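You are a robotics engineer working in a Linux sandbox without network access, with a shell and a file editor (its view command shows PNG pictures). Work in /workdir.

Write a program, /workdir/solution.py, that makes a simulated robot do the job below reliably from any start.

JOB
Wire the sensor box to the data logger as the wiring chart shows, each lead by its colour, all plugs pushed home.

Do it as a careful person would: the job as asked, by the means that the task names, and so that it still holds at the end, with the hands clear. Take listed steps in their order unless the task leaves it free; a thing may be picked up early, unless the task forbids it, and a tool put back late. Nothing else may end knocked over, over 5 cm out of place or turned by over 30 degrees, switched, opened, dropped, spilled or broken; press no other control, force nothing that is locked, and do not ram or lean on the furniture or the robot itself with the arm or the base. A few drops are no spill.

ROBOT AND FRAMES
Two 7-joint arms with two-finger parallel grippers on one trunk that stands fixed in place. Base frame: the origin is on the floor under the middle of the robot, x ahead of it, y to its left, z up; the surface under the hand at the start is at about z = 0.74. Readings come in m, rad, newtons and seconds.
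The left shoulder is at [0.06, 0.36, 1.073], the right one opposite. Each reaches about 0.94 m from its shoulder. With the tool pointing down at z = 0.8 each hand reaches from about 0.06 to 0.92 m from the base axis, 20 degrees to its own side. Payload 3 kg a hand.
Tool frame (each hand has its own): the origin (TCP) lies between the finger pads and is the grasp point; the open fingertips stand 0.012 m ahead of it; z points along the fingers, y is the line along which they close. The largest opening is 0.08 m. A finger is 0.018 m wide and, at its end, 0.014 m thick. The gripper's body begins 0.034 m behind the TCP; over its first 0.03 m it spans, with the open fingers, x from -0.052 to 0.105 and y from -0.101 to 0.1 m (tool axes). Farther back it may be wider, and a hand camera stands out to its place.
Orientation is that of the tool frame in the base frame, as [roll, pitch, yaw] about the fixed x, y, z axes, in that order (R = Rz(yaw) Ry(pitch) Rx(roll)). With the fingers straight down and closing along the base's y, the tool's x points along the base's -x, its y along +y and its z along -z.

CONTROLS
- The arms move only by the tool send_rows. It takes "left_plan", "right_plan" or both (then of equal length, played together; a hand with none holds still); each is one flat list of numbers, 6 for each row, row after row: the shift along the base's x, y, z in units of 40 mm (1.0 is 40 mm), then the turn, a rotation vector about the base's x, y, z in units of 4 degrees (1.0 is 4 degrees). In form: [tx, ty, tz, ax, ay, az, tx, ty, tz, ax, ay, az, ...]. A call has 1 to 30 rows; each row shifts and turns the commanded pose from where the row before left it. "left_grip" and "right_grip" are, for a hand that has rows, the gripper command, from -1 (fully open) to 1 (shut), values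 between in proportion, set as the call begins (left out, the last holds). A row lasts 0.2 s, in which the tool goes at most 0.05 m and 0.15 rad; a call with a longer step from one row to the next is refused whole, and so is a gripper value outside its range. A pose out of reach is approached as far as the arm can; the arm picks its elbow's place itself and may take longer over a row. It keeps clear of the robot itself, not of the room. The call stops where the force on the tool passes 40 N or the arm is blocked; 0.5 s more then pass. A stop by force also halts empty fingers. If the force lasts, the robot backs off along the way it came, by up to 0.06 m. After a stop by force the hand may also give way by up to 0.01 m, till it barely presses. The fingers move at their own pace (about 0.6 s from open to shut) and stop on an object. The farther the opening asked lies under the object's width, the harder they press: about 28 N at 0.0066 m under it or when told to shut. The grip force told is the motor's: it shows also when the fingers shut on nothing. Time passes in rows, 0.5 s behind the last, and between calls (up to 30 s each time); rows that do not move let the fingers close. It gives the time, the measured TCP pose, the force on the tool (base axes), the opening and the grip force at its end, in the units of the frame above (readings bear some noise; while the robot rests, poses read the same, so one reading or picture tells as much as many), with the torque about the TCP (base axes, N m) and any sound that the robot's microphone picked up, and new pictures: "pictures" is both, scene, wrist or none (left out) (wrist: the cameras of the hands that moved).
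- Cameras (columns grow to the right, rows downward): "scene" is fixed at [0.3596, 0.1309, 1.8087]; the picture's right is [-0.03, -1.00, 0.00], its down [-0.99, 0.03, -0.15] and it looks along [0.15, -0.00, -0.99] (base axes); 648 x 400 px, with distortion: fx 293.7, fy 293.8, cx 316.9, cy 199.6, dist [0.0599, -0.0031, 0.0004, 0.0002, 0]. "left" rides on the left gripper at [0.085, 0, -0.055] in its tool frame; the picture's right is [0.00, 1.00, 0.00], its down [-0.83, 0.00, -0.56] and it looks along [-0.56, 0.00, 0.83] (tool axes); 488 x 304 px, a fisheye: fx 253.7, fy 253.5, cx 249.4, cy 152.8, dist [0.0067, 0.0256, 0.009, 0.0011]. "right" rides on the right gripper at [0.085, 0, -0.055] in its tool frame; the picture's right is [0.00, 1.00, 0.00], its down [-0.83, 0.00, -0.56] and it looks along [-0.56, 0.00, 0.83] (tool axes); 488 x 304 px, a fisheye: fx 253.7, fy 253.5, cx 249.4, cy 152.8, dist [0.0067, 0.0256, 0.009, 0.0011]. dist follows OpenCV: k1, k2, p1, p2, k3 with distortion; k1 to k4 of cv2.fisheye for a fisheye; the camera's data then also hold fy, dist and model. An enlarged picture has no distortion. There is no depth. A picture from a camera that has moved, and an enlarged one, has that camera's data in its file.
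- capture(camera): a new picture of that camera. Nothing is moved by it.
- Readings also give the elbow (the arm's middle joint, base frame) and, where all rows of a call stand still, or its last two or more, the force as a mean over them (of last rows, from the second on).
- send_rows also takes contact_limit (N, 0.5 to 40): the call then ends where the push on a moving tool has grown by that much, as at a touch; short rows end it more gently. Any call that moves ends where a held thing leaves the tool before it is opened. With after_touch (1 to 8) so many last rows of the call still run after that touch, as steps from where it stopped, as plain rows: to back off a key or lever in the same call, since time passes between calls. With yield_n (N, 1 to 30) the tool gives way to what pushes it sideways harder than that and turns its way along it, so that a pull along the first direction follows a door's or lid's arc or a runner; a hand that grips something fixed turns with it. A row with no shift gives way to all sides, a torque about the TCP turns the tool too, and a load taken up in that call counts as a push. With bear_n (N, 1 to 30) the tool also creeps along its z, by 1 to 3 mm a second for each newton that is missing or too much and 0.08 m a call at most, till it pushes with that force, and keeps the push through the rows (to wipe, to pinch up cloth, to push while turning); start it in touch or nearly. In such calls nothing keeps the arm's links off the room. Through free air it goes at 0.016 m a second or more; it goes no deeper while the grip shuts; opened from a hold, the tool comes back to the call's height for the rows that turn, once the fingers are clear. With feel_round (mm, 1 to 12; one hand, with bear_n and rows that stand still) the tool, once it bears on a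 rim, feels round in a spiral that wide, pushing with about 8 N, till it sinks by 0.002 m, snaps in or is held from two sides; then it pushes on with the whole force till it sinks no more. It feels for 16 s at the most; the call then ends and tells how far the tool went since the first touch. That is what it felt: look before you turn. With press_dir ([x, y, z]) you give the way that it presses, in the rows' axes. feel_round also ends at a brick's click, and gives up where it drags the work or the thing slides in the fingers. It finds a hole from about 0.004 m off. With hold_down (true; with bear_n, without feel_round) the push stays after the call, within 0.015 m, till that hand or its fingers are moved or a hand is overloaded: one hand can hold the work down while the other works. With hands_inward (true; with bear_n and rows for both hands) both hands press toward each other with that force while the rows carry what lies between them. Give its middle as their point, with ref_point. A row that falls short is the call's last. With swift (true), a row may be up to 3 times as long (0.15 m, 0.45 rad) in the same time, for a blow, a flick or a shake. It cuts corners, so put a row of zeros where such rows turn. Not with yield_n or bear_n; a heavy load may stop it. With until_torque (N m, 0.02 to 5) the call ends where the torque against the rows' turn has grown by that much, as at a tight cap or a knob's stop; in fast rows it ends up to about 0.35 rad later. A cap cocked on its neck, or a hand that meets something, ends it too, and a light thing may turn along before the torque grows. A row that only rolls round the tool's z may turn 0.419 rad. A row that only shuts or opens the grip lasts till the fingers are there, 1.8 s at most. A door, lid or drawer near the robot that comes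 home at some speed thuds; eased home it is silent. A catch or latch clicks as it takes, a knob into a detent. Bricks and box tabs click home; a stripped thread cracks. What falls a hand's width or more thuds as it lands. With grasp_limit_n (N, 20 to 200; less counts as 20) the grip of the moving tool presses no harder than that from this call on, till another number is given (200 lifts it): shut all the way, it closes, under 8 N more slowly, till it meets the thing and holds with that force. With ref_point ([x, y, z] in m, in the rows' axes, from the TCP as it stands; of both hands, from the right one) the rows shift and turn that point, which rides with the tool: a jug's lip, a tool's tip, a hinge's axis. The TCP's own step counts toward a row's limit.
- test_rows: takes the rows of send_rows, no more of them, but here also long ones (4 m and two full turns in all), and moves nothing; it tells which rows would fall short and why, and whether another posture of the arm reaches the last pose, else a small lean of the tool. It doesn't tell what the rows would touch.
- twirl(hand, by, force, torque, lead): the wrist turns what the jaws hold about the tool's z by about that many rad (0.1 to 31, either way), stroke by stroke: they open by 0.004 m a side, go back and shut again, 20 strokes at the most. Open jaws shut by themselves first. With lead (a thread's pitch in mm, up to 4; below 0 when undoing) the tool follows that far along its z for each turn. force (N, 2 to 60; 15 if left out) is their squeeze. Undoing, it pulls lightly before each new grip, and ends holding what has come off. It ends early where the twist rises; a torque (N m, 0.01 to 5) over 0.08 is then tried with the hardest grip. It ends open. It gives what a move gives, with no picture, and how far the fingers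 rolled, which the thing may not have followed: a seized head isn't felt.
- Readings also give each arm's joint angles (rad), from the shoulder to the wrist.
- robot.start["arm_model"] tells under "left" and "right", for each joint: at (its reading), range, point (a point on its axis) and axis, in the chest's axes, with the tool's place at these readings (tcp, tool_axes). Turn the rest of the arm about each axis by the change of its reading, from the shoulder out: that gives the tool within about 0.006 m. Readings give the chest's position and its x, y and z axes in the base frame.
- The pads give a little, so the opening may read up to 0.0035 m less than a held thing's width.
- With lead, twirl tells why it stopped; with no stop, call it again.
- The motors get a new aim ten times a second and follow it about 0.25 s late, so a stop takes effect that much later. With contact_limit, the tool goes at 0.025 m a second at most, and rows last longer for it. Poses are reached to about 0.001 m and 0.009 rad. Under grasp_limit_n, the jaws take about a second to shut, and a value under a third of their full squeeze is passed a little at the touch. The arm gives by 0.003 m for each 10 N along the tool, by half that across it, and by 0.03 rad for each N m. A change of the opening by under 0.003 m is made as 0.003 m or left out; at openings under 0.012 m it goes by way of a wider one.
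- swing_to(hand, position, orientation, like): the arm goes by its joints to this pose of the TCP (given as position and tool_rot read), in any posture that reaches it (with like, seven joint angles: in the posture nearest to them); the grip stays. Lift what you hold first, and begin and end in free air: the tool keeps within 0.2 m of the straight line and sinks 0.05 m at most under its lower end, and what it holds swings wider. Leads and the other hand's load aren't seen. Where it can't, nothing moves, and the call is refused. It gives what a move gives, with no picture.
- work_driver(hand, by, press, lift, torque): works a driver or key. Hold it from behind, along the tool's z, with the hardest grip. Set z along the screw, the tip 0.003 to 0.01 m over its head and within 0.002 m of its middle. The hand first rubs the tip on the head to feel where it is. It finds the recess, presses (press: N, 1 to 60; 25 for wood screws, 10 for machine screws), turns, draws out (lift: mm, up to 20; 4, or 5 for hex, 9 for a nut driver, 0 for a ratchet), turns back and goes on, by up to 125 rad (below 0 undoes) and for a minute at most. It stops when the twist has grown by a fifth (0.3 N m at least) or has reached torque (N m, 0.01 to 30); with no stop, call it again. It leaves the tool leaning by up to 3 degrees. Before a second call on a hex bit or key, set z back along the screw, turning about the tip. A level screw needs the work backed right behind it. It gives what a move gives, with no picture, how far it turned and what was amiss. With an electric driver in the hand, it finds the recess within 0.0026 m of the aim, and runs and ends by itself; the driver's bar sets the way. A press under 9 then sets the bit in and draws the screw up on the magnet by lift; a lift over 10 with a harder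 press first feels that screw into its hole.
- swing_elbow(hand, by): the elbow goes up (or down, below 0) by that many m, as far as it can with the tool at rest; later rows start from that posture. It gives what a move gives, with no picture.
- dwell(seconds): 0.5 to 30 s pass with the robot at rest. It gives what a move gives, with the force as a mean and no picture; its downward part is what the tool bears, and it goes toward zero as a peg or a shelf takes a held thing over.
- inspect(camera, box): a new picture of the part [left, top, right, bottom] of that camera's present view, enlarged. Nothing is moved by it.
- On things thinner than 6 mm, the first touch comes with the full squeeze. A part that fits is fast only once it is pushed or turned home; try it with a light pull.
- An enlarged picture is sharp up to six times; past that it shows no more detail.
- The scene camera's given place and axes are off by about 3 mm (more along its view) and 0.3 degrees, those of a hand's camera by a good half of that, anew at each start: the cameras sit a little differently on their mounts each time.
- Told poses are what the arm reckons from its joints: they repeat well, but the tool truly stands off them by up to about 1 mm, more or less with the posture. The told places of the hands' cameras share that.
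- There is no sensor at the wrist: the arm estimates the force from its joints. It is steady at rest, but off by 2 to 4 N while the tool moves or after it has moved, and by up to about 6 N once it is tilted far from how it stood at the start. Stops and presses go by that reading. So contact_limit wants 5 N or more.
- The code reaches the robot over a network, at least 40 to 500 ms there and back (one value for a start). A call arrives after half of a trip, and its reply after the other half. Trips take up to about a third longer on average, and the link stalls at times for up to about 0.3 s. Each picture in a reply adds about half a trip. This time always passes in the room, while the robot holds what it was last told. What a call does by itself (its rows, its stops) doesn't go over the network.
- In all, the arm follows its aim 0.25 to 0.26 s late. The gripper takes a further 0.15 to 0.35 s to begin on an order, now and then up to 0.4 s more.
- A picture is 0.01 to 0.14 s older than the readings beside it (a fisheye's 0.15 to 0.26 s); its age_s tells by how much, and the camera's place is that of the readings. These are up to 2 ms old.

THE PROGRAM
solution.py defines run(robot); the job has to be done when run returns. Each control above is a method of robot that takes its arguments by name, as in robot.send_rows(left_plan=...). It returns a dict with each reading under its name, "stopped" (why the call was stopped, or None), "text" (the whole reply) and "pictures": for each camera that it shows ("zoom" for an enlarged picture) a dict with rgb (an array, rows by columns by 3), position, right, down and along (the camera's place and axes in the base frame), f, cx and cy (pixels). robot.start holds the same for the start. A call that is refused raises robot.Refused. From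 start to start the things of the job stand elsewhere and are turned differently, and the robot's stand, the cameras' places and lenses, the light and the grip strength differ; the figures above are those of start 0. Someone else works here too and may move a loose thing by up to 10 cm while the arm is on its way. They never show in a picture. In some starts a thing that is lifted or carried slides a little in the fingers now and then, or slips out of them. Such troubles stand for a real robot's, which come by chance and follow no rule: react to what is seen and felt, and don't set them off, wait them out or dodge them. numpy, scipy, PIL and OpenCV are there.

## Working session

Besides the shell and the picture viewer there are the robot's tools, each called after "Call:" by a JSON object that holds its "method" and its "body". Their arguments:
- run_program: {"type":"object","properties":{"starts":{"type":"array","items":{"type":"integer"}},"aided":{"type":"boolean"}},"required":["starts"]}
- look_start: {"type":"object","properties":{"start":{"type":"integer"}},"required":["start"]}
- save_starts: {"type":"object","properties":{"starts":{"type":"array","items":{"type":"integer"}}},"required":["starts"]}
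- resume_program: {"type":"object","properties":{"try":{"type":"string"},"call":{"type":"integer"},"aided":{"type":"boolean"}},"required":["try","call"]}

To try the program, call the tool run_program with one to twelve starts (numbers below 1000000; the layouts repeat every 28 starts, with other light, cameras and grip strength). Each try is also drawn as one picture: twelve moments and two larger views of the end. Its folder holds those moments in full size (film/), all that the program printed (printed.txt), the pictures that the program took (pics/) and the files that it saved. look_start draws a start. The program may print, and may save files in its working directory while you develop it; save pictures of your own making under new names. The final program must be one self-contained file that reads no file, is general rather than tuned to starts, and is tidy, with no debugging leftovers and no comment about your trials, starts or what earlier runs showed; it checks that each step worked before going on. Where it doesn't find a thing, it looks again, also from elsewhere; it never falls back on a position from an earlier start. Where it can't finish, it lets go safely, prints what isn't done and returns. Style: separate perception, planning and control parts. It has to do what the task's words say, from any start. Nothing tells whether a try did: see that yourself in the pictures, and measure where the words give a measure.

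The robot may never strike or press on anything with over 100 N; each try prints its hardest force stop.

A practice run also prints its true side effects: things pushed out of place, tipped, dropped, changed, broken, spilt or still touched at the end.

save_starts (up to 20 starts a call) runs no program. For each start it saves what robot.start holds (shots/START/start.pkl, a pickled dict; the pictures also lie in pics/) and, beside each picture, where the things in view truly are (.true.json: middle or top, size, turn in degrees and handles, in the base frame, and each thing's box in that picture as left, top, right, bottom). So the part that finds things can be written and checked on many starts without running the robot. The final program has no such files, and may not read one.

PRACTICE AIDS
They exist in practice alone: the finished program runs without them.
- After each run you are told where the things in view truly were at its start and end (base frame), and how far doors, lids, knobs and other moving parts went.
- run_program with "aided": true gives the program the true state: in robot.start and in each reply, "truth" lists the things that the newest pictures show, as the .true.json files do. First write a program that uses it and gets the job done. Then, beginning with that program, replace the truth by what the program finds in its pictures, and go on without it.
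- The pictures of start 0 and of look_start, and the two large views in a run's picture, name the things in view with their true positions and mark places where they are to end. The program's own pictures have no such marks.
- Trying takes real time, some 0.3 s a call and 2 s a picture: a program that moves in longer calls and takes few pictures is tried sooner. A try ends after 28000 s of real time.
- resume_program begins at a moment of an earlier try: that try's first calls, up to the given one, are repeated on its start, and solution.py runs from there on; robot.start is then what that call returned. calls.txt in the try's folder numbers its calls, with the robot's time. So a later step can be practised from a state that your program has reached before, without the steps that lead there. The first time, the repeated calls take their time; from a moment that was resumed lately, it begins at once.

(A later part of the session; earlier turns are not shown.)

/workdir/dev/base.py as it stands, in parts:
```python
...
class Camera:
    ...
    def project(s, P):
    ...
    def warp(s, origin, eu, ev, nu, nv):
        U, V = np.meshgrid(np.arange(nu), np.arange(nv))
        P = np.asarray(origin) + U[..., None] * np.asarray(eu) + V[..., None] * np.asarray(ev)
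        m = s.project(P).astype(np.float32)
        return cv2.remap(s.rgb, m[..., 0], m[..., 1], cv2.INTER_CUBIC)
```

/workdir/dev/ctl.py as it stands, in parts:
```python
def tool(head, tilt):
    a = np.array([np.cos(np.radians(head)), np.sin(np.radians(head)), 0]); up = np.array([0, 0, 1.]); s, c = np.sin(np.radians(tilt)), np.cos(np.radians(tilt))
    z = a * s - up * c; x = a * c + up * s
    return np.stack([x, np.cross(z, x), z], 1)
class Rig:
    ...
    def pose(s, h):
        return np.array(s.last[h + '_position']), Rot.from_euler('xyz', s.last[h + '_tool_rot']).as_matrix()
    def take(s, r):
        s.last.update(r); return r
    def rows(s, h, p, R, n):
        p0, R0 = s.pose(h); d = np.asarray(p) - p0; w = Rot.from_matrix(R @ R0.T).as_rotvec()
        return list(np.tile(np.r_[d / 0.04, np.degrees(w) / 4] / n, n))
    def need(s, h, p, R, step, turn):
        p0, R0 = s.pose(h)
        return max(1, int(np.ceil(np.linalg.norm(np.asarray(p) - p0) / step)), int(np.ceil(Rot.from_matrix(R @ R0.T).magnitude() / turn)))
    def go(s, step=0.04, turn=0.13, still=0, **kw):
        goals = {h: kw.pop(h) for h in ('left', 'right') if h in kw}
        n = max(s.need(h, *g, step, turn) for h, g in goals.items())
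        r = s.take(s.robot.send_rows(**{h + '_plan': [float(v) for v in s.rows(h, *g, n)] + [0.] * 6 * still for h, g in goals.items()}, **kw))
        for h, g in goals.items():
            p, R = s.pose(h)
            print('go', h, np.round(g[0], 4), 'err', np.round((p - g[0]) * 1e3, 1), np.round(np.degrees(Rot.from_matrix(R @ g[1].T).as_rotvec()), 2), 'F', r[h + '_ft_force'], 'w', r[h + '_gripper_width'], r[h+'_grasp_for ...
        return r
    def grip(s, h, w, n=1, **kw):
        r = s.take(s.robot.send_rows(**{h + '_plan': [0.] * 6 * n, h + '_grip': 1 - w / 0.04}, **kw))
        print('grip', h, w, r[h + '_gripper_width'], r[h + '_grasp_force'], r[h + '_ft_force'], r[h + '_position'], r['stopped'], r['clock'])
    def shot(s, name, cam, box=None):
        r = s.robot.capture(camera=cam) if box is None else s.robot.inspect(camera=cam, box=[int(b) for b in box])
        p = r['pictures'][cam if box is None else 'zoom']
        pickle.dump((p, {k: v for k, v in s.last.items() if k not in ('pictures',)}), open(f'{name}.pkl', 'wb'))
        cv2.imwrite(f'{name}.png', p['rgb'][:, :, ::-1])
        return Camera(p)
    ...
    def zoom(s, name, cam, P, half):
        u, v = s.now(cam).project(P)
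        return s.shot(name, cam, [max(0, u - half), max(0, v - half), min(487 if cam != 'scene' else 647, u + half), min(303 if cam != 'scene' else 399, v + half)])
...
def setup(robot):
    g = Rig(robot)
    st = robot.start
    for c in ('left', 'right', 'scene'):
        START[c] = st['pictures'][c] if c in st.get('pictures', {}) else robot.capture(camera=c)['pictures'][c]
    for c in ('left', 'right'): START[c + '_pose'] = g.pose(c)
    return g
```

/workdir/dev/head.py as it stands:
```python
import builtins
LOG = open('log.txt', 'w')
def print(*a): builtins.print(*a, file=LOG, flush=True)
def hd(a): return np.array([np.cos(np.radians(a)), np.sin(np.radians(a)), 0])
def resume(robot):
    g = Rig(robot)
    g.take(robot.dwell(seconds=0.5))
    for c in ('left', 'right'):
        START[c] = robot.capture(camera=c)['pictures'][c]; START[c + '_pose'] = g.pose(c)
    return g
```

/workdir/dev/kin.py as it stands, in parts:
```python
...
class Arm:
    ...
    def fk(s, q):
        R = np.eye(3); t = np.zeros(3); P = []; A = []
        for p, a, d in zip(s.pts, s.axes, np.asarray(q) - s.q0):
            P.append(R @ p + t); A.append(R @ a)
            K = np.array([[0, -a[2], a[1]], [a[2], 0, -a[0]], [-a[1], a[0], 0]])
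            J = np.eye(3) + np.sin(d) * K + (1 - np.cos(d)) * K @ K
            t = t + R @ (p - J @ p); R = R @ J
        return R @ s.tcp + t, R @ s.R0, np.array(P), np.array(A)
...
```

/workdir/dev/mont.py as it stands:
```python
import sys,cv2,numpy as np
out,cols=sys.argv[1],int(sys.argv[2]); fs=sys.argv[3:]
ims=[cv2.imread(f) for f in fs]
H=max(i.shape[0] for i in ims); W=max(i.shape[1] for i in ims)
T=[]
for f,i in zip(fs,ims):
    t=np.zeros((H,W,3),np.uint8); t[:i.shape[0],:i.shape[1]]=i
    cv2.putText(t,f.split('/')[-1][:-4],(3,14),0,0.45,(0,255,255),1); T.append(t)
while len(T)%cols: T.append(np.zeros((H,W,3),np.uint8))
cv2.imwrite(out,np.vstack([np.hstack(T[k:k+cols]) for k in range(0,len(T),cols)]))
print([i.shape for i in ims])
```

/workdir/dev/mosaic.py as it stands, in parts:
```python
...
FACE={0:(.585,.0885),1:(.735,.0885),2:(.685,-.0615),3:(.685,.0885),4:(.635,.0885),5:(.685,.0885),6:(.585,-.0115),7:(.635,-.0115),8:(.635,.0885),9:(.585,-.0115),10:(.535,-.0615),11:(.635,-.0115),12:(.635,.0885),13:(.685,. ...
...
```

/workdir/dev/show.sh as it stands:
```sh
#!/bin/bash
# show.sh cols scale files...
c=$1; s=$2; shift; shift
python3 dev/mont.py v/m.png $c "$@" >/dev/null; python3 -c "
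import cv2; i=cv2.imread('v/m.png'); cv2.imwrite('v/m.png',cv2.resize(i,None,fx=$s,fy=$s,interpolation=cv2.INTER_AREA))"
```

```bash
cd /workdir; sed -n '/^def run/,$p' runs/005_start0/solution.py; sed -n '/^def run/,$p' runs/006_start0/solution.py; cat runs/006_start0/printed.txt | cut -c1-260 | tail -20
```

```text
def run(robot):
    g = setup(robot)
    T = 32
    g.go(left=([0.421, 0.334, 0.92], tool(90, T)), right=([0.50, -0.25, 0.95], tool(-90, 0)), left_grip=0.4)
    g.go(left=([0.421, 0.334, 0.81], tool(90, T)))
    g.shot('a0', 'left')
    g.zoom('a1', 'left', [0.421, 0.347, 0.747], 70)
    g.go(left=([0.421, 0.334, 0.77], tool(90, T)))
    g.go(left=([0.421, 0.334, 0.745], tool(90, T)), contact_limit=5, step=0.002)
    p, R = g.pose('left')
    g.go(left=([0.421, 0.334, p[2] + 0.002], tool(90, T)))
    g.zoom('a2', 'left', [0.421, 0.347, 0.747], 100)
    g.grip('left', 0)
    g.zoom('a3', 'left', [0.421, 0.347, 0.747], 100)
    g.zoom('a4', 'scene', [0.421, 0.3, 0.8], 50)
    h = g.pose('left')[0][2] - 0.747
    g.go(left=([0.421, 0.334, 0.80], tool(90, T)))
    g.go(left=([0.45, 0.26, 0.80], tool(45, T)))
    g.go(left=([0.47, 0.225, 0.78 + h], tool(0, T)))
    g.shot('b0', 'left')
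    g.shot('b1', 'scene')
    g.go(left=([0.53, 0.225, 0.78 + h], tool(0, T)), right=([0.50, 0.02, 0.86], tool(-90, -25)))
    g.shot('c0', 'left')
    g.zoom('c1', 'left', [0.56, 0.225, 0.78], 100)
    g.shot('c2', 'right')
    g.zoom('c3', 'right', [0.55, 0.225, 0.8], 70)
    g.zoom('c4', 'right', [0.57, 0.225, 0.78], 40)
def run(robot):
    print(robot.start.keys())
    g = Rig(robot)
    g.take(robot.dwell(seconds=0.5))
    for c in ('left', 'right'):
        START[c] = robot.capture(camera=c)['pictures'][c]; START[c + '_pose'] = g.pose(c)
    T = 32
    for x in np.arange(0.536, 0.5761, 0.004):
        r = g.go(left=([x, 0.225, 0.7901], tool(0, T)), step=0.002, still=2)
        if r['stopped']: break
    g.zoom('d1', 'right', [0.57, 0.225, 0.79], 40)
    g.shot('d2', 'left')
    p, R = g.pose('left')
    g.go(left=(p - [0.002, 0, 0], R))
    g.grip('left', 0.022)
    p, R = g.pose('left')
    g.go(left=(p - R[:, 2] * 0.04 - [0.02, 0, 0], R))
    g.zoom('d3', 'left', [0.57, 0.225, 0.78], 60)
    g.zoom('d4', 'right', [0.57, 0.225, 0.79], 40)
    g.go(left=([0.45, 0.28, 0.86], tool(0, 0)), right=([0.45, 0.0, 0.86], tool(-90, -35)))
    g.zoom('d5', 'right', [0.47, 0.28, 0.90], 80)
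    g.shot('d6', 'scene')
dict_keys(['stopped', 'text', 'clock', 'left_position', 'left_tool_rot', 'left_ft_force', 'left_wrist_torque', 'left_gripper_width', 'left_grasp_force', 'left_joint angles', 'left_elbow', 'right_position', 'right_tool_rot', 'right_ft_force', 'right_wrist_torqu
go left [0.536  0.225  0.7901] err [0.4 0.  0. ] [0.08 0.09 0.05] F [-1.7, 0.5, -0.4] w 0.0133 27.9 q [ 0.07  0.44  0.13  2.3  -2.37  0.21 -0.63] None 25.3 
go left [0.54   0.225  0.7901] err [-0.4  0.1 -0.3] [0.08 0.09 0.05] F [-1.2, 0.8, -0.6] w 0.0133 27.8 q [ 0.07  0.45  0.12  2.29 -2.36  0.2  -0.64] None 26.8 
go left [0.544  0.225  0.7901] err [-0.1  0.2 -0.1] [ 0.08  0.03 -0.35] F [-0.9, 1.7, 0.1] w 0.0133 28.3 q [ 0.07  0.45  0.12  2.28 -2.37  0.2  -0.65] None 28.5 
go left [0.548  0.225  0.7901] err [0.2 0.2 0.1] [-0.27  0.03  0.23] F [-2.0, 3.8, -1.0] w 0.0133 28.0 q [ 0.07  0.46  0.12  2.26 -2.35  0.19 -0.65] None 30.2 
go left [0.552  0.225  0.7901] err [-0.9  0.3  0. ] [0.17 0.03 0.22] F [-6.1, 3.5, 1.4] w 0.0133 28.0 q [ 0.08  0.46  0.11  2.26 -2.34  0.19 -0.67] None 31.6 
go left [0.556  0.225  0.7901] err [-0.3  0.4 -0.2] [-0.17  0.09  0.01] F [-6.8, 4.0, 1.0] w 0.0133 28.0 q [ 0.07  0.48  0.11  2.24 -2.34  0.18 -0.67] None 33.3 
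go left [0.56   0.225  0.7901] err [-2.3  0.3  0. ] [ 0.32  0.03 -0.32] F [-11.9, 4.3, 0.3] w 0.0133 28.0 q [ 0.08  0.48  0.1   2.24 -2.33  0.18 -0.69] None 35.0 
go left [0.564  0.225  0.7901] err [-1.4  0.3  0. ] [-0.03  0.14 -0.13] F [-16.5, 7.4, 0.5] w 0.0133 27.8 q [ 0.08  0.48  0.1   2.22 -2.32  0.17 -0.7 ] None 36.9 
go left [0.568  0.225  0.7901] err [-0.7  0.3  0. ] [-0.08  0.14 -0.05] F [-17.2, 7.5, 0.2] w 0.0133 27.7 q [ 0.08  0.49  0.09  2.21 -2.31  0.16 -0.71] None 38.6 ['heard: snap']
go left [0.572  0.225  0.7901] err [-3.4  0.5  0. ] [0.02 0.2  0.01] F [-24.4, 8.7, 2.5] w 0.0133 28.2 q [ 0.09  0.5   0.08  2.2  -2.3   0.16 -0.72] None 40.3 
go left [0.576  0.225  0.7901] err [-5.1  0.7 -0.3] [0.08 0.43 0.05] F [-4.3, 1.8, -0.6] w 0.0133 27.9 q [ 0.09  0.5   0.08  2.19 -2.28  0.15 -0.74] stopped in row 5 (left hand): the force on the tool passed its limit at 40 N (the readings are from after the s
go left [0.5689 0.2257 0.7898] err [2. 0. 0.] [-0.   -0.11  0.  ] F [0.2, 0.8, -0.2] w 0.0133 27.9 q [ 0.09  0.5   0.08  2.2  -2.29  0.15 -0.73] None 43.5 ['stops so far: 1, the hardest at 40 N']
grip left 0.022 0.0224 0.1 [-1.6, 1.0, -0.1] [0.5699, 0.2256, 0.7895] None 45.0
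go left [0.5289 0.2255 0.8235] err [-0.6 -0.2 -0. ] [-0.06 -0.11 -0.04] F [-1.0, -0.3, -1.7] w 0.0224 0.1 q [ 0.1   0.34  0.08  2.36 -2.27  0.15 -0.72] None 46.1 ['stops so far: 1, the hardest at 40 N']
go left [0.45 0.28 0.86] err [ 0.1  0.  -0.1] [ 0.03  0.29 -0.11] F [0.8, 0.9, -1.3] w 0.0224 0.1 q [-0.25  0.01  0.45  2.73 -0.01  0.41 -2.94] None 49.0 ['stops so far: 1, the hardest at 40 N']
go right [0.45 0.   0.86] err [-0.2  0.   0. ] [-0.28 -0.31  0.17] F [-0.7, 0.7, 0.2] w 0.0802 0.1 q [ 0.01  0.36  0.74  2.39  1.2   0.24 -2.06] None 49.0 ['stops so far: 1, the hardest at 40 N']
```

```bash
cd /workdir; cat dev/base.py dev/ctl.py dev/head.py > solution.py; cat >> solution.py <<'E'
def back(h, t): return tool(h + 180, -t)
def run(robot):
    g = setup(robot)
    T = 12
    g.go(left=([0.421, 0.332, 0.90], back(90, T)), right=([0.50, -0.25, 0.95], tool(-90, 0)), left_grip=0.4)
    g.go(left=([0.421, 0.332, 0.81], back(90, T)))
    g.shot('a0', 'left')
    g.zoom('a1', 'left', [0.421, 0.347, 0.747], 70)
    g.go(left=([0.421, 0.332, 0.765], back(90, T)))
    g.go(left=([0.421, 0.332, 0.745], back(90, T)), contact_limit=5, step=0.002)
    p, R = g.pose('left')
    g.go(left=([0.421, 0.332, p[2] + 0.003], back(90, T)))
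    g.grip('left', 0)
    g.zoom('a3', 'left', [0.421, 0.347, 0.747], 70)
    h = g.pose('left')[0][2] - 0.747
    g.go(left=([0.421, 0.332, 0.80], back(90, T)))
    g.go(left=([0.45, 0.26, 0.80], back(45, T)))
    g.go(left=([0.51, 0.2255, 0.78 + h], back(0, T)), right=([0.50, 0.02, 0.86], tool(-90, -25)))
    g.shot('b0', 'left')
    g.zoom('b1', 'left', [0.56, 0.2255, 0.78], 60)
    g.go(left=([0.535, 0.2255, 0.78 + h], back(0, T)))
    g.zoom('c1', 'left', [0.58, 0.2255, 0.78], 60)
    g.zoom('c3', 'right', [0.55, 0.225, 0.8], 70)
    for x in np.arange(0.544, 0.5711, 0.0045):
        r = g.go(left=([x, 0.2255, 0.78 + h], back(0, T)), step=0.002, still=2)
        if r['stopped']: break
    g.zoom('d1', 'right', [0.57, 0.225, 0.81], 60)
    g.zoom('d2', 'left', [0.58, 0.2255, 0.78], 60)
    g.grip('left', 0.022)
    p, R = g.pose('left')
    g.go(left=(p + [-0.02, 0, 0.04], R))
    g.zoom('d3', 'left', [0.58, 0.2255, 0.78], 60)
    g.go(left=([0.45, 0.28, 0.88], back(90, 0)), right=([0.45, 0.0, 0.86], tool(-90, -35)))
    g.go(left=([0.45, 0.28, 0.88], back(0, 0)))
    g.go(left=([0.45, 0.28, 0.88], back(-90, 0)))
    g.zoom('d5', 'right', [0.45, 0.25, 0.92], 80)
E
```

```text
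(no output)
```

Call:
{"method": "run_program", "body": {"starts": [0]}}

```text
start 0: the program ran to its end; ended at 47 s after 33 calls; force stops 0; side effects: none; picture: runs/012_start0/film.png
truly, at the start (base frame, m): red lead middle [0.472, 0.093, 0.743]; red plug middle [0.461, 0.352, 0.747], turned -91.0 degrees; red plug middle [0.483, -0.165, 0.747], turned -84.0 degrees; yellow lead middle [0.333, 0.119, 0.743]; yellow plug middle [0.328, 0.377, 0.747], turned -90.0 degrees; yellow plug middle [0.338, -0.14, 0.747], turned -85.0 degrees; white lead middle [0.423, 0.089, 0.743]; white plug middle [0.421, 0.347, 0.747], turned -70.0 degrees; white plug middle [0.425, -0.17, 0.747], turned -86.0 degrees; green lead middle [0.521, 0.035, 0.743]; green plug middle [0.51, 0.293, 0.747], turned -74.0 degrees; green plug middle [0.532, -0.224, 0.747], turned -80.0 degrees; blue lead middle [0.37, 0.075, 0.743]; blue plug middle [0.366, 0.333, 0.747], turned -82.0 degrees; blue plug middle [0.374, -0.184, 0.747], turned -83.0 degrees; coil condenser middle [0.55, 0.473, 0.819], turned -180.0 degrees
truly, at the end (base frame, m): red lead middle [0.472, 0.093, 0.743]; red plug middle [0.461, 0.352, 0.747], turned -91.0 degrees; yellow lead middle [0.333, 0.119, 0.743]; yellow plug middle [0.328, 0.377, 0.747], turned -90.0 degrees; white lead middle [0.437, 0.077, 0.749]; white plug middle [0.581, 0.226, 0.78], turned 26.0 degrees; green lead middle [0.521, 0.035, 0.743]; green plug middle [0.51, 0.293, 0.747], turned -74.0 degrees; blue lead middle [0.368, 0.075, 0.743]; blue plug middle [0.366, 0.333, 0.747], turned -56.0 degrees; dropping funnel middle [0.43, 0.469, 0.808], turned -180.0 degrees; vacuum nozzle middle [0.49, 0.469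, 0.788], turned -90.0 degrees; coil condenser middle [0.55, 0.473, 0.819], turned -180.0 degrees; funnel stopper middle [0.37, 0.469, 0.779], turned -90.0 degrees; thumb nut middle [0.535, 0.541, 0.748], turned -90.0 degrees; seal ring middle [0.395, 0.585, 0.746], turned -90.0 degrees
```

```bash
cd /workdir; d=runs/012_start0; cut -c1-220 $d/log.txt; dev/show.sh 4 0.75 $d/a1.png $d/a3.png $d/b1.png $d/c1.png $d/c3.png $d/d1.png $d/d2.png $d/d3.png $d/d5.png $d/a0.png $d/b0.png
```

```text
go left [0.421 0.332 0.9  ] err [-0.7  0.4 -0.4] [0.09 0.03 0.22] F [1.1, 1.0, -0.3] w 0.0236 0.1 q [-0.21 -0.22  0.36  2.82 -0.25  0.57  1.92] None 3.2 
go right [ 0.5  -0.25  0.95] err [-0.4  0.3 -0.4] [-0.    0.09  0.27] F [0.4, 0.8, -0.1] w 0.0802 0.0 q [ 0.18 -0.09  0.06  2.52  0.01  0.71 -1.34] None 3.2 
go left [0.421 0.332 0.81 ] err [-0.2 -0.3  0.1] [-0.2  -0.2  -0.34] F [1.1, -0.7, 0.9] w 0.0236 0.1 q [-1.52 -0.59  1.96  2.74  0.97  0.44  1.1 ] None 6.3 
go left [0.421 0.332 0.765] err [ 1.   0.7 -0.6] [0.03 0.03 0.11] F [1.1, 0.7, -0.5] w 0.0236 0.0 q [-1.76 -0.66  2.24  2.66  1.15  0.36  0.99] None 8.1 
go left [0.421 0.332 0.745] err [-0.2 -1.   9. ] [-0.08  0.03  0.11] F [1.5, 0.9, -0.5] w 0.0236 0.1 q [-1.8  -0.68  2.29  2.65  1.2   0.35  0.96] stopped in row 8 (left hand): the force on the tool changed by as much as
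go left [0.421 0.332 0.757] err [-0.3  0.7  0. ] [-0.08  0.03  0.11] F [1.8, 0.4, -1.3] w 0.0236 0.0 q [-1.79 -0.68  2.27  2.65  1.19  0.35  0.96] None 11.2 
grip left 0 0.0133 28.1 [1.8, 0.4, -1.3] [0.4207, 0.3327, 0.7569] None 12.5
go left [0.421 0.332 0.8  ] err [ 0.3  0.8 -0.2] [0.03 0.03 0.11] F [0.5, 0.0, -0.7] w 0.0133 27.7 q [-1.58 -0.61  2.02  2.72  1.    0.42  1.09] None 13.9 
go left [0.45 0.26 0.8 ] err [-0.1 -0.8  0. ] [-0.16 -0.28 -0.06] F [-1.2, -0.4, -0.9] w 0.0133 27.7 q [-1.72 -0.47  2.27  2.68  0.93  0.18  0.48] None 16.0 
go left [0.51   0.2255 0.7899] err [ 0.   0.2 -0.1] [ 0.09 -0.03 -0.07] F [-0.8, 1.6, -0.1] w 0.0133 28.2 q [-2.18 -0.46  2.67  2.49  1.03  0.11 -0.47] None 18.3 
go right [0.5  0.02 0.86] err [ 0.2  0.5 -0.3] [-0.31  0.29 -0.05] F [0.0, 1.1, -0.2] w 0.0802 0.1 q [ 0.33  0.4   0.38  2.24  0.66  0.32 -1.52] None 18.3 
go left [0.535  0.2255 0.7899] err [-0.2  0.4 -0.4] [ 0.2  -0.03  0.01] F [-0.3, 0.6, -1.1] w 0.0133 28.3 q [-2.11 -0.53  2.58  2.41  1.06  0.18 -0.49] None 19.8 
go left [0.544  0.2255 0.7899] err [ 0.1 -0.2 -0.3] [0.2  0.2  0.08] F [-2.1, 1.3, -3.1] w 0.0133 27.7 q [-2.06 -0.57  2.51  2.38  1.1   0.24 -0.51] None 22.5 
go left [0.5485 0.2255 0.7899] err [-0.1  0.3 -0.2] [-0.31  0.08 -0.39] F [-1.9, 1.1, -4.5] w 0.0133 27.9 q [-2.08 -0.57  2.52  2.37  1.11  0.24 -0.54] None 24.2 
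go left [0.553  0.2255 0.7899] err [-1.5 -0.1 -0.4] [0.2  0.2  0.13] F [-6.6, 1.6, -3.7] w 0.0133 28.2 q [-2.06 -0.58  2.5   2.36  1.09  0.25 -0.5 ] None 25.9 
go left [0.5575 0.2255 0.7899] err [-3.  -0.2  0. ] [0.2  0.48 0.13] F [-12.9, 2.3, -1.7] w 0.0133 27.7 q [-2.06 -0.59  2.5   2.35  1.08  0.27 -0.49] None 27.7 
go left [0.562  0.2255 0.7899] err [-0.1  0.2  0.2] [-0.31 -0.09 -0.16] F [-16.3, 2.2, -0.6] w 0.0133 28.1 q [-2.09 -0.6   2.51  2.33  1.1   0.26 -0.52] None 29.6 
go left [0.5665 0.2255 0.7899] err [-0.2  0.1  0.2] [ 0.2   0.2  -0.16] F [-16.6, 2.4, 0.1] w 0.0133 28.0 q [-2.08 -0.61  2.49  2.31  1.08  0.28 -0.5 ] None 31.3 ['heard: snap']
go left [0.571  0.2255 0.7899] err [-2.9  0.4  0.2] [-0.09 -0.03  0.  ] F [-26.5, 2.6, 2.1] w 0.0133 28.1 q [-2.08 -0.61  2.49  2.31  1.08  0.28 -0.5 ] None 33.0 
grip left 0.022 0.022 0.1 [-1.8, 0.7, -0.7] [0.5681, 0.2259, 0.7901] None 35.6
go left [0.5481 0.2259 0.8301] err [ 7.4 -0.5  0.6] [-0.07 -0.97 -0.14] F [0.0, 0.9, -0.7] w 0.022 0.0 q [-1.93 -0.5   2.35  2.4   0.98  0.29 -0.41] None 36.9 
go left [0.45 0.28 0.88] err [ 0.3 -0.1  0.2] [ 0.17 -0.09  0.16] F [0.4, -1.0, 0.7] w 0.022 0.2 q [-1.22 -0.59  1.56  2.66  0.95  0.74  1.11] None 40.4 
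go right [0.45 0.   0.86] err [1.  0.5 0.4] [ 0.01 -0.07 -0.18] F [1.0, 1.0, 1.3] w 0.0802 0.0 q [ 0.01  0.36  0.73  2.38  1.21  0.25 -2.06] None 40.4 
go left [0.45 0.28 0.88] err [ 0.5 -0.6  0.4] [-0.02 -0.11 -0.09] F [0.0, 0.4, 0.4] w 0.022 0.1 q [-1.12 -0.26  1.42  2.71  0.53  0.53 -0.17] None 43.7 
go left [0.45 0.28 0.88] err [ 0.8 -0.4  0. ] [ 0.11 -0.09 -0.1 ] F [-0.1, -0.8, -0.3] w 0.022 0.0 q [-0.85 -0.11  1.09  2.73  0.22  0.48 -1.52] None 47.0 
```

View /workdir/v/m.png

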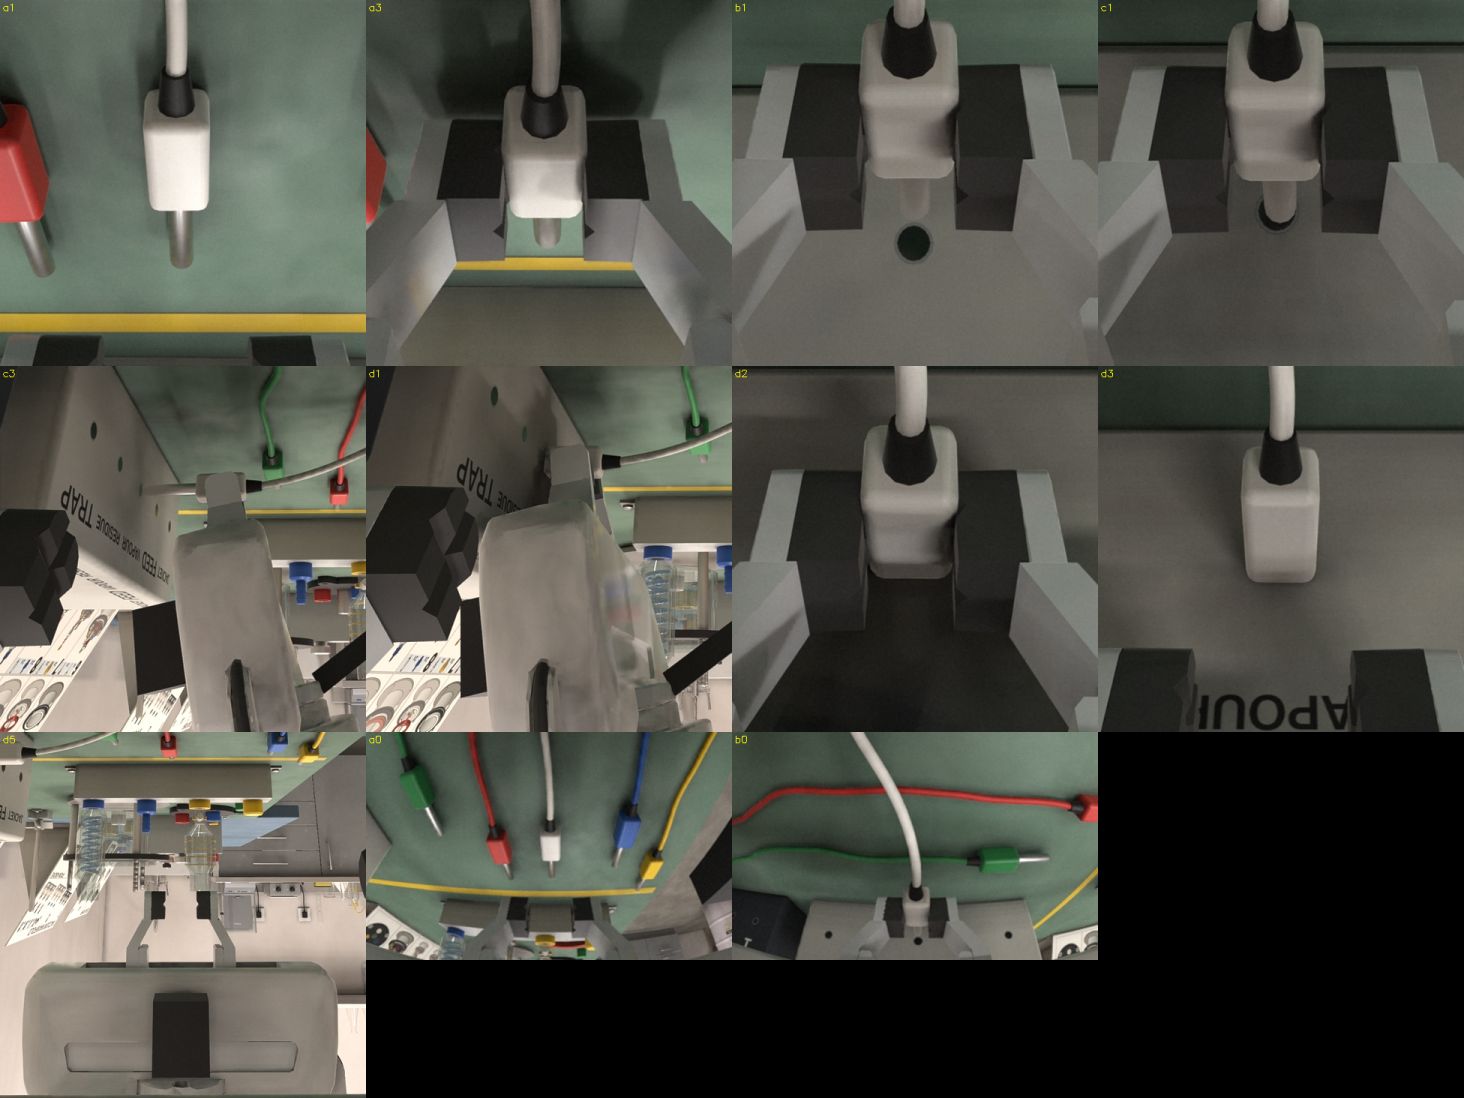

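```bash
cd /workdir; cat > dev/truth.py <<'E'
import glob,json,numpy as np,pickle
from mosaic import FACE
def plugs(i):
    P={}
    for f in glob.glob(f'shots/{i%28}/pics/*.true.json'):
        for t in json.load(open(f))['things']:
            if 'plug' in t['name']: P[(t['name'].split()[0],1 if t['centre'][1]>FACE[i%28][1] else -1)]=np.array(t['centre'])
    return P
def survey(i):
    d=glob.glob(f'runs/007_start{i}')+glob.glob(f'runs/008_start{i}')
    return d[0] if d else None
E
python3 - <<'E'
import sys; sys.path.insert(0,'dev')
from base import *; from truth import *
import matplotlib
E
python3 - <<'E'
import sys; sys.path.insert(0,'dev')
from base import *; from truth import *
np.set_printoptions(precision=2,suppress=True,linewidth=200)
S={}
def feat(c):
    l=np.log(np.asarray(c,float)+4); return np.stack([l[...,0]-l[...,1],l[...,2]-l[...,1],l.mean(-1)],-1)
for i in range(28):
    d=survey(i)
    if not d: continue
    fx,cy=FACE[i]
    for h,s in (('left',1),('right',-1)):
        c=Camera(pickle.load(open(f'{d}/b_{h}.pkl','rb'))[0])
        o=c.warp([fx-0.02,cy+s*0.3,0.74],[0,-s*.002,0],[-.002,0,0],100,100)
        m=np.median(feat(o.reshape(-1,3)),0); S.setdefault('mat',[]).append(m)
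        u,v=c.project([fx-.1,cy+s*.335,.74]).round().astype(int)
        if 2<u<485: S.setdefault('tape',[]).append(feat(c.rgb[v-1:v+2,u-1:u+2].mean((0,1)))-m)
        for (k,sd),p in plugs(i).items():
            if sd!=s: continue
            u,v=c.project([p[0],p[1]-s*.0105,.754]).round().astype(int)
            if 3<u<484 and 3<v<484: S.setdefault(k,[]).append(feat(c.rgb[v-2:v+3,u-2:u+3].mean((0,1)))-m)
for k,v in S.items(): print(k,len(v),*np.percentile(v,[8,50,92],axis=0))
E
```

```text
mat 48 [-0.24 -0.18  4.37] [-0.16 -0.12  4.59] [-0.12 -0.06  4.72]
tape 48 [ 0.3  -1.08  0.01] [ 0.34 -0.81  0.15] [ 0.36 -0.46  0.23]
red 48 [ 0.97  0.05 -0.21] [ 1.11  0.07 -0.02] [1.26 0.09 0.14]
yellow 48 [ 0.33 -1.19  0.08] [ 0.36 -0.83  0.33] [ 0.38 -0.66  0.44]
white 48 [0.17 0.08 0.7 ] [0.18 0.1  0.81] [0.2  0.11 0.87]
green 48 [-0.59 -0.39 -0.2 ] [-0.51 -0.34 -0.06] [-0.38 -0.27  0.07]
blue 48 [-0.26  0.53 -0.09] [-0.16  0.61  0.11] [-0.09  0.7   0.27]Traceback (most recent call last):
  File "<stdin>", line 3, in <module>
ModuleNotFoundError: No module named 'matplotlib'
```

```bash
cd /workdir; ls runs/012_start0/pics | head -30; cat runs/012_start0/pics/$(ls runs/012_start0/pics | grep json | head -1); echo; f=$(ls runs/012_start0/pics | grep json | grep -v true| sed -n 5p); echo $f; cat runs/012_start0/pics/$f; d=runs/004_start0; dev/show.sh 4 0.75 $d/az_left.png $d/az_right.png $d/bz_left.png $d/bz_right.png $d/cz_left.png $d/cz_right.png $d/sz.png $d/a_left.png
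```

```text
000_left.json
000_left.png
000_right.json
000_right.png
000_scene.json
000_scene.png
004_left.json
004_left.png
005_zoom.json
005_zoom.png
011_zoom.json
011_zoom.png
016_left.json
016_left.png
017_zoom.json
017_zoom.png
019_zoom.json
019_zoom.png
020_zoom.json
020_zoom.png
030_zoom.json
030_zoom.png
031_zoom.json
031_zoom.png
035_zoom.json
035_zoom.png
040_zoom.json
040_zoom.png
{"position": [0.481, 0.3805, 1.0917], "right": [0.0, 1.0, 0.0004], "down": [0.8267, -0.0003, 0.5626], "along": [0.5626, 0.0004, -0.8267], "f": 253.7, "cx": 249.4, "cy": 152.8, "fy": 253.5, "dist": [0.0067, 0.0256, 0.009, 0.0011], "model": "fisheye", "age_s": 0.249}
005_zoom.json
{"position": [0.4203, 0.2374, 0.847], "right": [-1.0, 0.0079, -0.0028], "down": [0.0034, 0.6937, 0.7203], "along": [0.0077, 0.7202, -0.6937], "f": 835.9, "cx": 245.4, "cy": 217.4, "age_s": 0.228}
```

View /workdir/v/m.png

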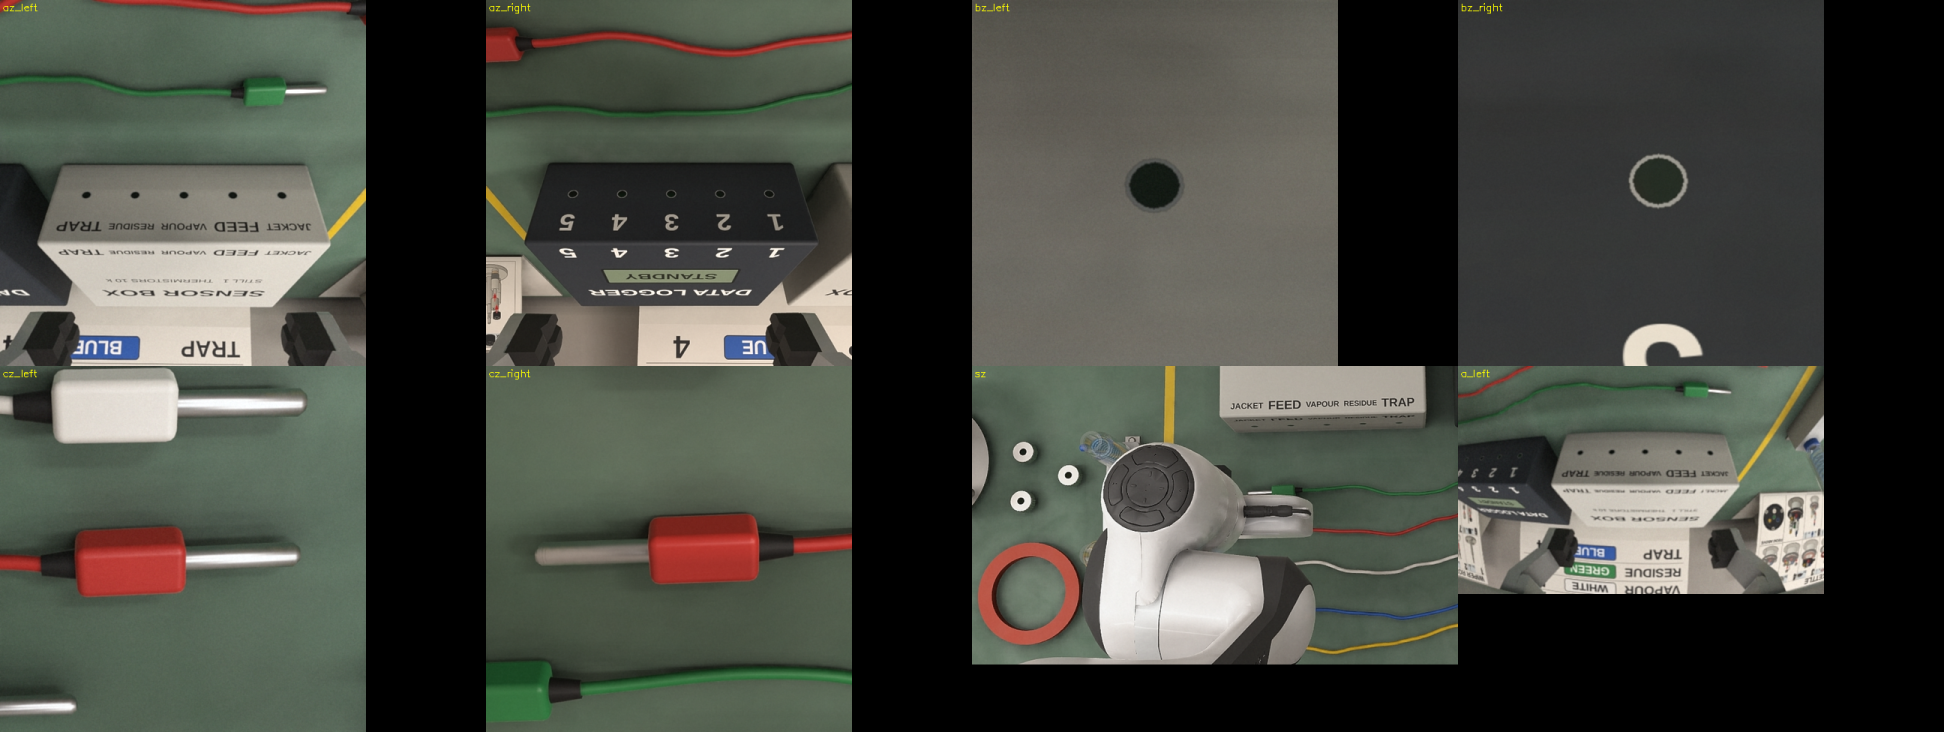

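```bash
cd /workdir; cat dev/base.py dev/ctl.py dev/head.py dev/kin.py > solution.py; cat >> solution.py <<'E'
def back(h, t): return tool(h + 180, -t)
def run(robot):
    g = setup(robot)
    st = robot.start
    A = {h: Arm(st['arm_model'][h], st['chest position'], st['chest axes']) for h in ('left', 'right')}
    truth = [t for t in st['truth'] if t['name'] == 'yellow plug'] if isinstance(st['truth'], list) else []
    key = tuple(np.round(st['left_position'][:2], 2))
    import json
    fx, cy = TABLE[tuple(np.round(st['left_position'], 3))]
    def go(tag, h, p, R, **kw):
        import io, builtins
        n = g.need(h, p, R, 0.04, 0.13)
        r = g.take(robot.send_rows(**{h + '_plan': [float(v) for v in g.rows(h, p, R, n)]}, **kw))
        q = r[h + '_joint angles']; P = A[h].fk(q)[2]; pp, RR = g.pose(h)
        print(tag, h[0], np.round(p, 2), 'e%.1f/%.1f' % (1e3 * np.linalg.norm(pp - p), np.degrees(Rot.from_matrix(RR @ R.T).magnitude())), np.round(q, 2), 'W', np.round([fx - P[4][0], P[4][1] - cy, P[4][2]], 2), 'E', np.round(r[h + '_elbow'], 2), (r['stopped'] or '')[:90], [l[:90] for l in r['text'].split('\n') if not l.startswith(('left', 'right', 'chest', 'clock'))] or '')
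    np.set_printoptions(suppress=True, linewidth=200)
    over = lambda s: (np.array([fx - 0.13, cy + s * 0.18, 1.06]), back(0, -30))
    park = lambda s: (np.array([0.42, cy * 0.5 + s * 0.5, 1.06]), back(0, -10))
    for h, o, s in (('left', 'right', 1), ('right', 'left', -1)):
        g.go(**{h: over(s), o: park(-s)})
        for D, y, hd_, ys in ((0.26, 0.22, 95, 0.18), (0.26, 0.29, 90, 0.05), (0.115, 0.25, 100, 0.223)):
            p = np.array([fx - D, cy + s * y, 0.85])
            go('hover', h, p, back(s * hd_, 12), **{h + '_grip': 0.4})
            go('down ', h, p - [0, 0, 0.075], back(s * hd_, 12))
            go('via  ', h, np.array([fx - 0.15, cy + s * min(ys, 0.2), 0.81]), back(s * 60, 12))
            go('via2 ', h, np.array([fx - 0.15, cy + s * ys, 0.80]), back(0, 12))
            go('ins  ', h, np.array([fx - 0.03, cy + s * ys, 0.795]), back(0, 12))
            go('up   ', h, np.array([fx - 0.06, cy + s * ys, 0.87]), back(0, 12))
            go('over ', h, *over(s))
        go('strad', h, np.array([fx - 0.06, cy + s * 0.22, 0.87]), back(0, 22))
        go('down ', h, np.array([fx - 0.05, cy + s * 0.22, 0.785]), back(0, 22))
        go('turn ', h, np.array([fx - 0.11, cy + s * 0.19, 0.785]), back(-s * 60, 22))
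        go('up   ', h, np.array([fx - 0.11, cy + s * 0.19, 0.87]), back(-s * 60, 22))
        go('over ', h, *over(s))
E
python3 - <<'E' >> solution.py
import sys,pickle,numpy as np; sys.path.insert(0,'dev')
from mosaic import FACE
print('TABLE =',{tuple(float(v) for v in np.round(pickle.load(open(f'shots/{i}/start.pkl','rb'))['left_position'],3)):FACE[i] for i in (10,17,22,23)})
E
sed -i '/truth = \[t/d' solution.py; tail -1 solution.py
```

```text
TABLE = {(0.669, 0.176, 1.102): (0.535, -0.0615), (0.51, 0.404, 1.093): (0.585, 0.1385), (0.507, 0.191, 1.017): (0.735, -0.0115), (0.504, 0.346, 1.025): (0.685, 0.1385)}
```

Call:
{"method": "run_program", "body": {"starts": [10,17]}}

```text
start 10: the program ran to its end; ended at 100 s after 54 calls; force stops 0; side effects: none; picture: runs/013_start10/film.png
truly, at the start (base frame, m): red lead middle [0.502, -0.05, 0.743]; red plug middle [0.501, 0.209, 0.747], turned -93.0 degrees; red plug middle [0.503, -0.308, 0.747], turned -86.0 degrees; yellow lead middle [0.277, -0.103, 0.743]; yellow plug middle [0.288, 0.155, 0.747], turned -94.0 degrees; yellow plug middle [0.266, -0.362, 0.747], turned -88.0 degrees; white lead middle [0.399, -0.084, 0.743]; white plug middle [0.4, 0.174, 0.747], turned -70.0 degrees; white plug middle [0.399, -0.343, 0.747], turned -87.0 degrees; green lead middle [0.458, -0.067, 0.743]; green plug middle [0.463, 0.191, 0.747], turned -78.0 degrees; green plug middle [0.453, -0.325, 0.747], turned -84.0 degrees; blue lead middle [0.309, -0.02, 0.743]; blue plug middle [0.302, 0.238, 0.747], turned -81.0 degrees; blue plug middle [0.317, -0.279, 0.747], turned -83.0 degrees; long roller middle [0.419, -0.427, 0.758], turned -90.0 degrees
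truly, at the end (base frame, m): red lead middle [0.502, -0.05, 0.743]; red plug middle [0.501, 0.209, 0.747], turned -93.0 degrees; red plug middle [0.503, -0.308, 0.747], turned -86.0 degrees; yellow lead middle [0.277, -0.103, 0.743]; yellow plug middle [0.288, 0.155, 0.747], turned -94.0 degrees; yellow plug middle [0.266, -0.362, 0.747], turned -88.0 degrees; white lead middle [0.399, -0.084, 0.743]; white plug middle [0.4, 0.174, 0.747], turned -70.0 degrees; white plug middle [0.399, -0.343, 0.747], turned -87.0 degrees; green lead middle [0.458, -0.067, 0.743]; green plug middle [0.463, 0.191, 0.747], turned -78.0 degrees; green plug middle [0.453, -0.325, 0.747], turned -84.0 degrees; blue lead middle [0.309, -0.02, 0.743]; blue plug middle [0.302, 0.238, 0.747], turned -81.0 degrees; blue plug middle [0.317, -0.279, 0.747], turned -83.0 degrees; dropping funnel middle [0.38, 0.319, 0.808], turned 180.0 degrees

start 17: the program ran to its end; ended at 113 s after 54 calls; force stops 0; side effects: none; picture: runs/013_start17/film.png
truly, at the start (base frame, m): red lead middle [0.555, 0.155, 0.743]; red plug middle [0.555, 0.414, 0.747], turned -93.0 degrees; red plug middle [0.555, -0.103, 0.747], turned -86.0 degrees; yellow lead middle [0.33, 0.146, 0.743]; yellow plug middle [0.334, 0.405, 0.747], turned -92.0 degrees; yellow plug middle [0.326, -0.112, 0.747], turned -87.0 degrees; white lead middle [0.454, 0.121, 0.743]; white plug middle [0.44, 0.379, 0.747], turned -67.0 degrees; white plug middle [0.468, -0.137, 0.747], turned -84.0 degrees; green lead middle [0.511, 0.141, 0.743]; green plug middle [0.513, 0.4, 0.747], turned -77.0 degrees; green plug middle [0.509, -0.117, 0.747], turned -83.0 degrees; blue lead middle [0.397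, 0.131, 0.743]; blue plug middle [0.399, 0.389, 0.747], turned -83.0 degrees; blue plug middle [0.394, -0.128, 0.747], turned -85.0 degrees; coil condenser middle [0.55, 0.522, 0.819], turned 180.0 degrees
truly, at the end (base frame, m): red lead middle [0.555, 0.155, 0.743]; red plug middle [0.555, 0.414, 0.747], turned -93.0 degrees; red plug middle [0.555, -0.103, 0.747], turned -86.0 degrees; yellow lead middle [0.33, 0.146, 0.743]; yellow plug middle [0.334, 0.405, 0.747], turned -92.0 degrees; yellow plug middle [0.326, -0.112, 0.747], turned -87.0 degrees; white lead middle [0.454, 0.121, 0.743]; white plug middle [0.44, 0.379, 0.747], turned -67.0 degrees; white plug middle [0.468, -0.137, 0.747], turned -84.0 degrees; green lead middle [0.511, 0.141, 0.743]; green plug middle [0.513, 0.4, 0.747], turned -77.0 degrees; green plug middle [0.509, -0.117, 0.747], turned -83.0 degrees; blue lead middle [0.397, 0.131, 0.743]; blue plug middle [0.399, 0.389, 0.747], turned -83.0 degrees; blue plug middle [0.394, -0.128, 0.747], turned -85.0 degrees; dropping funnel middle [0.43, 0.519, 0.808], turned 180.0 degrees
```

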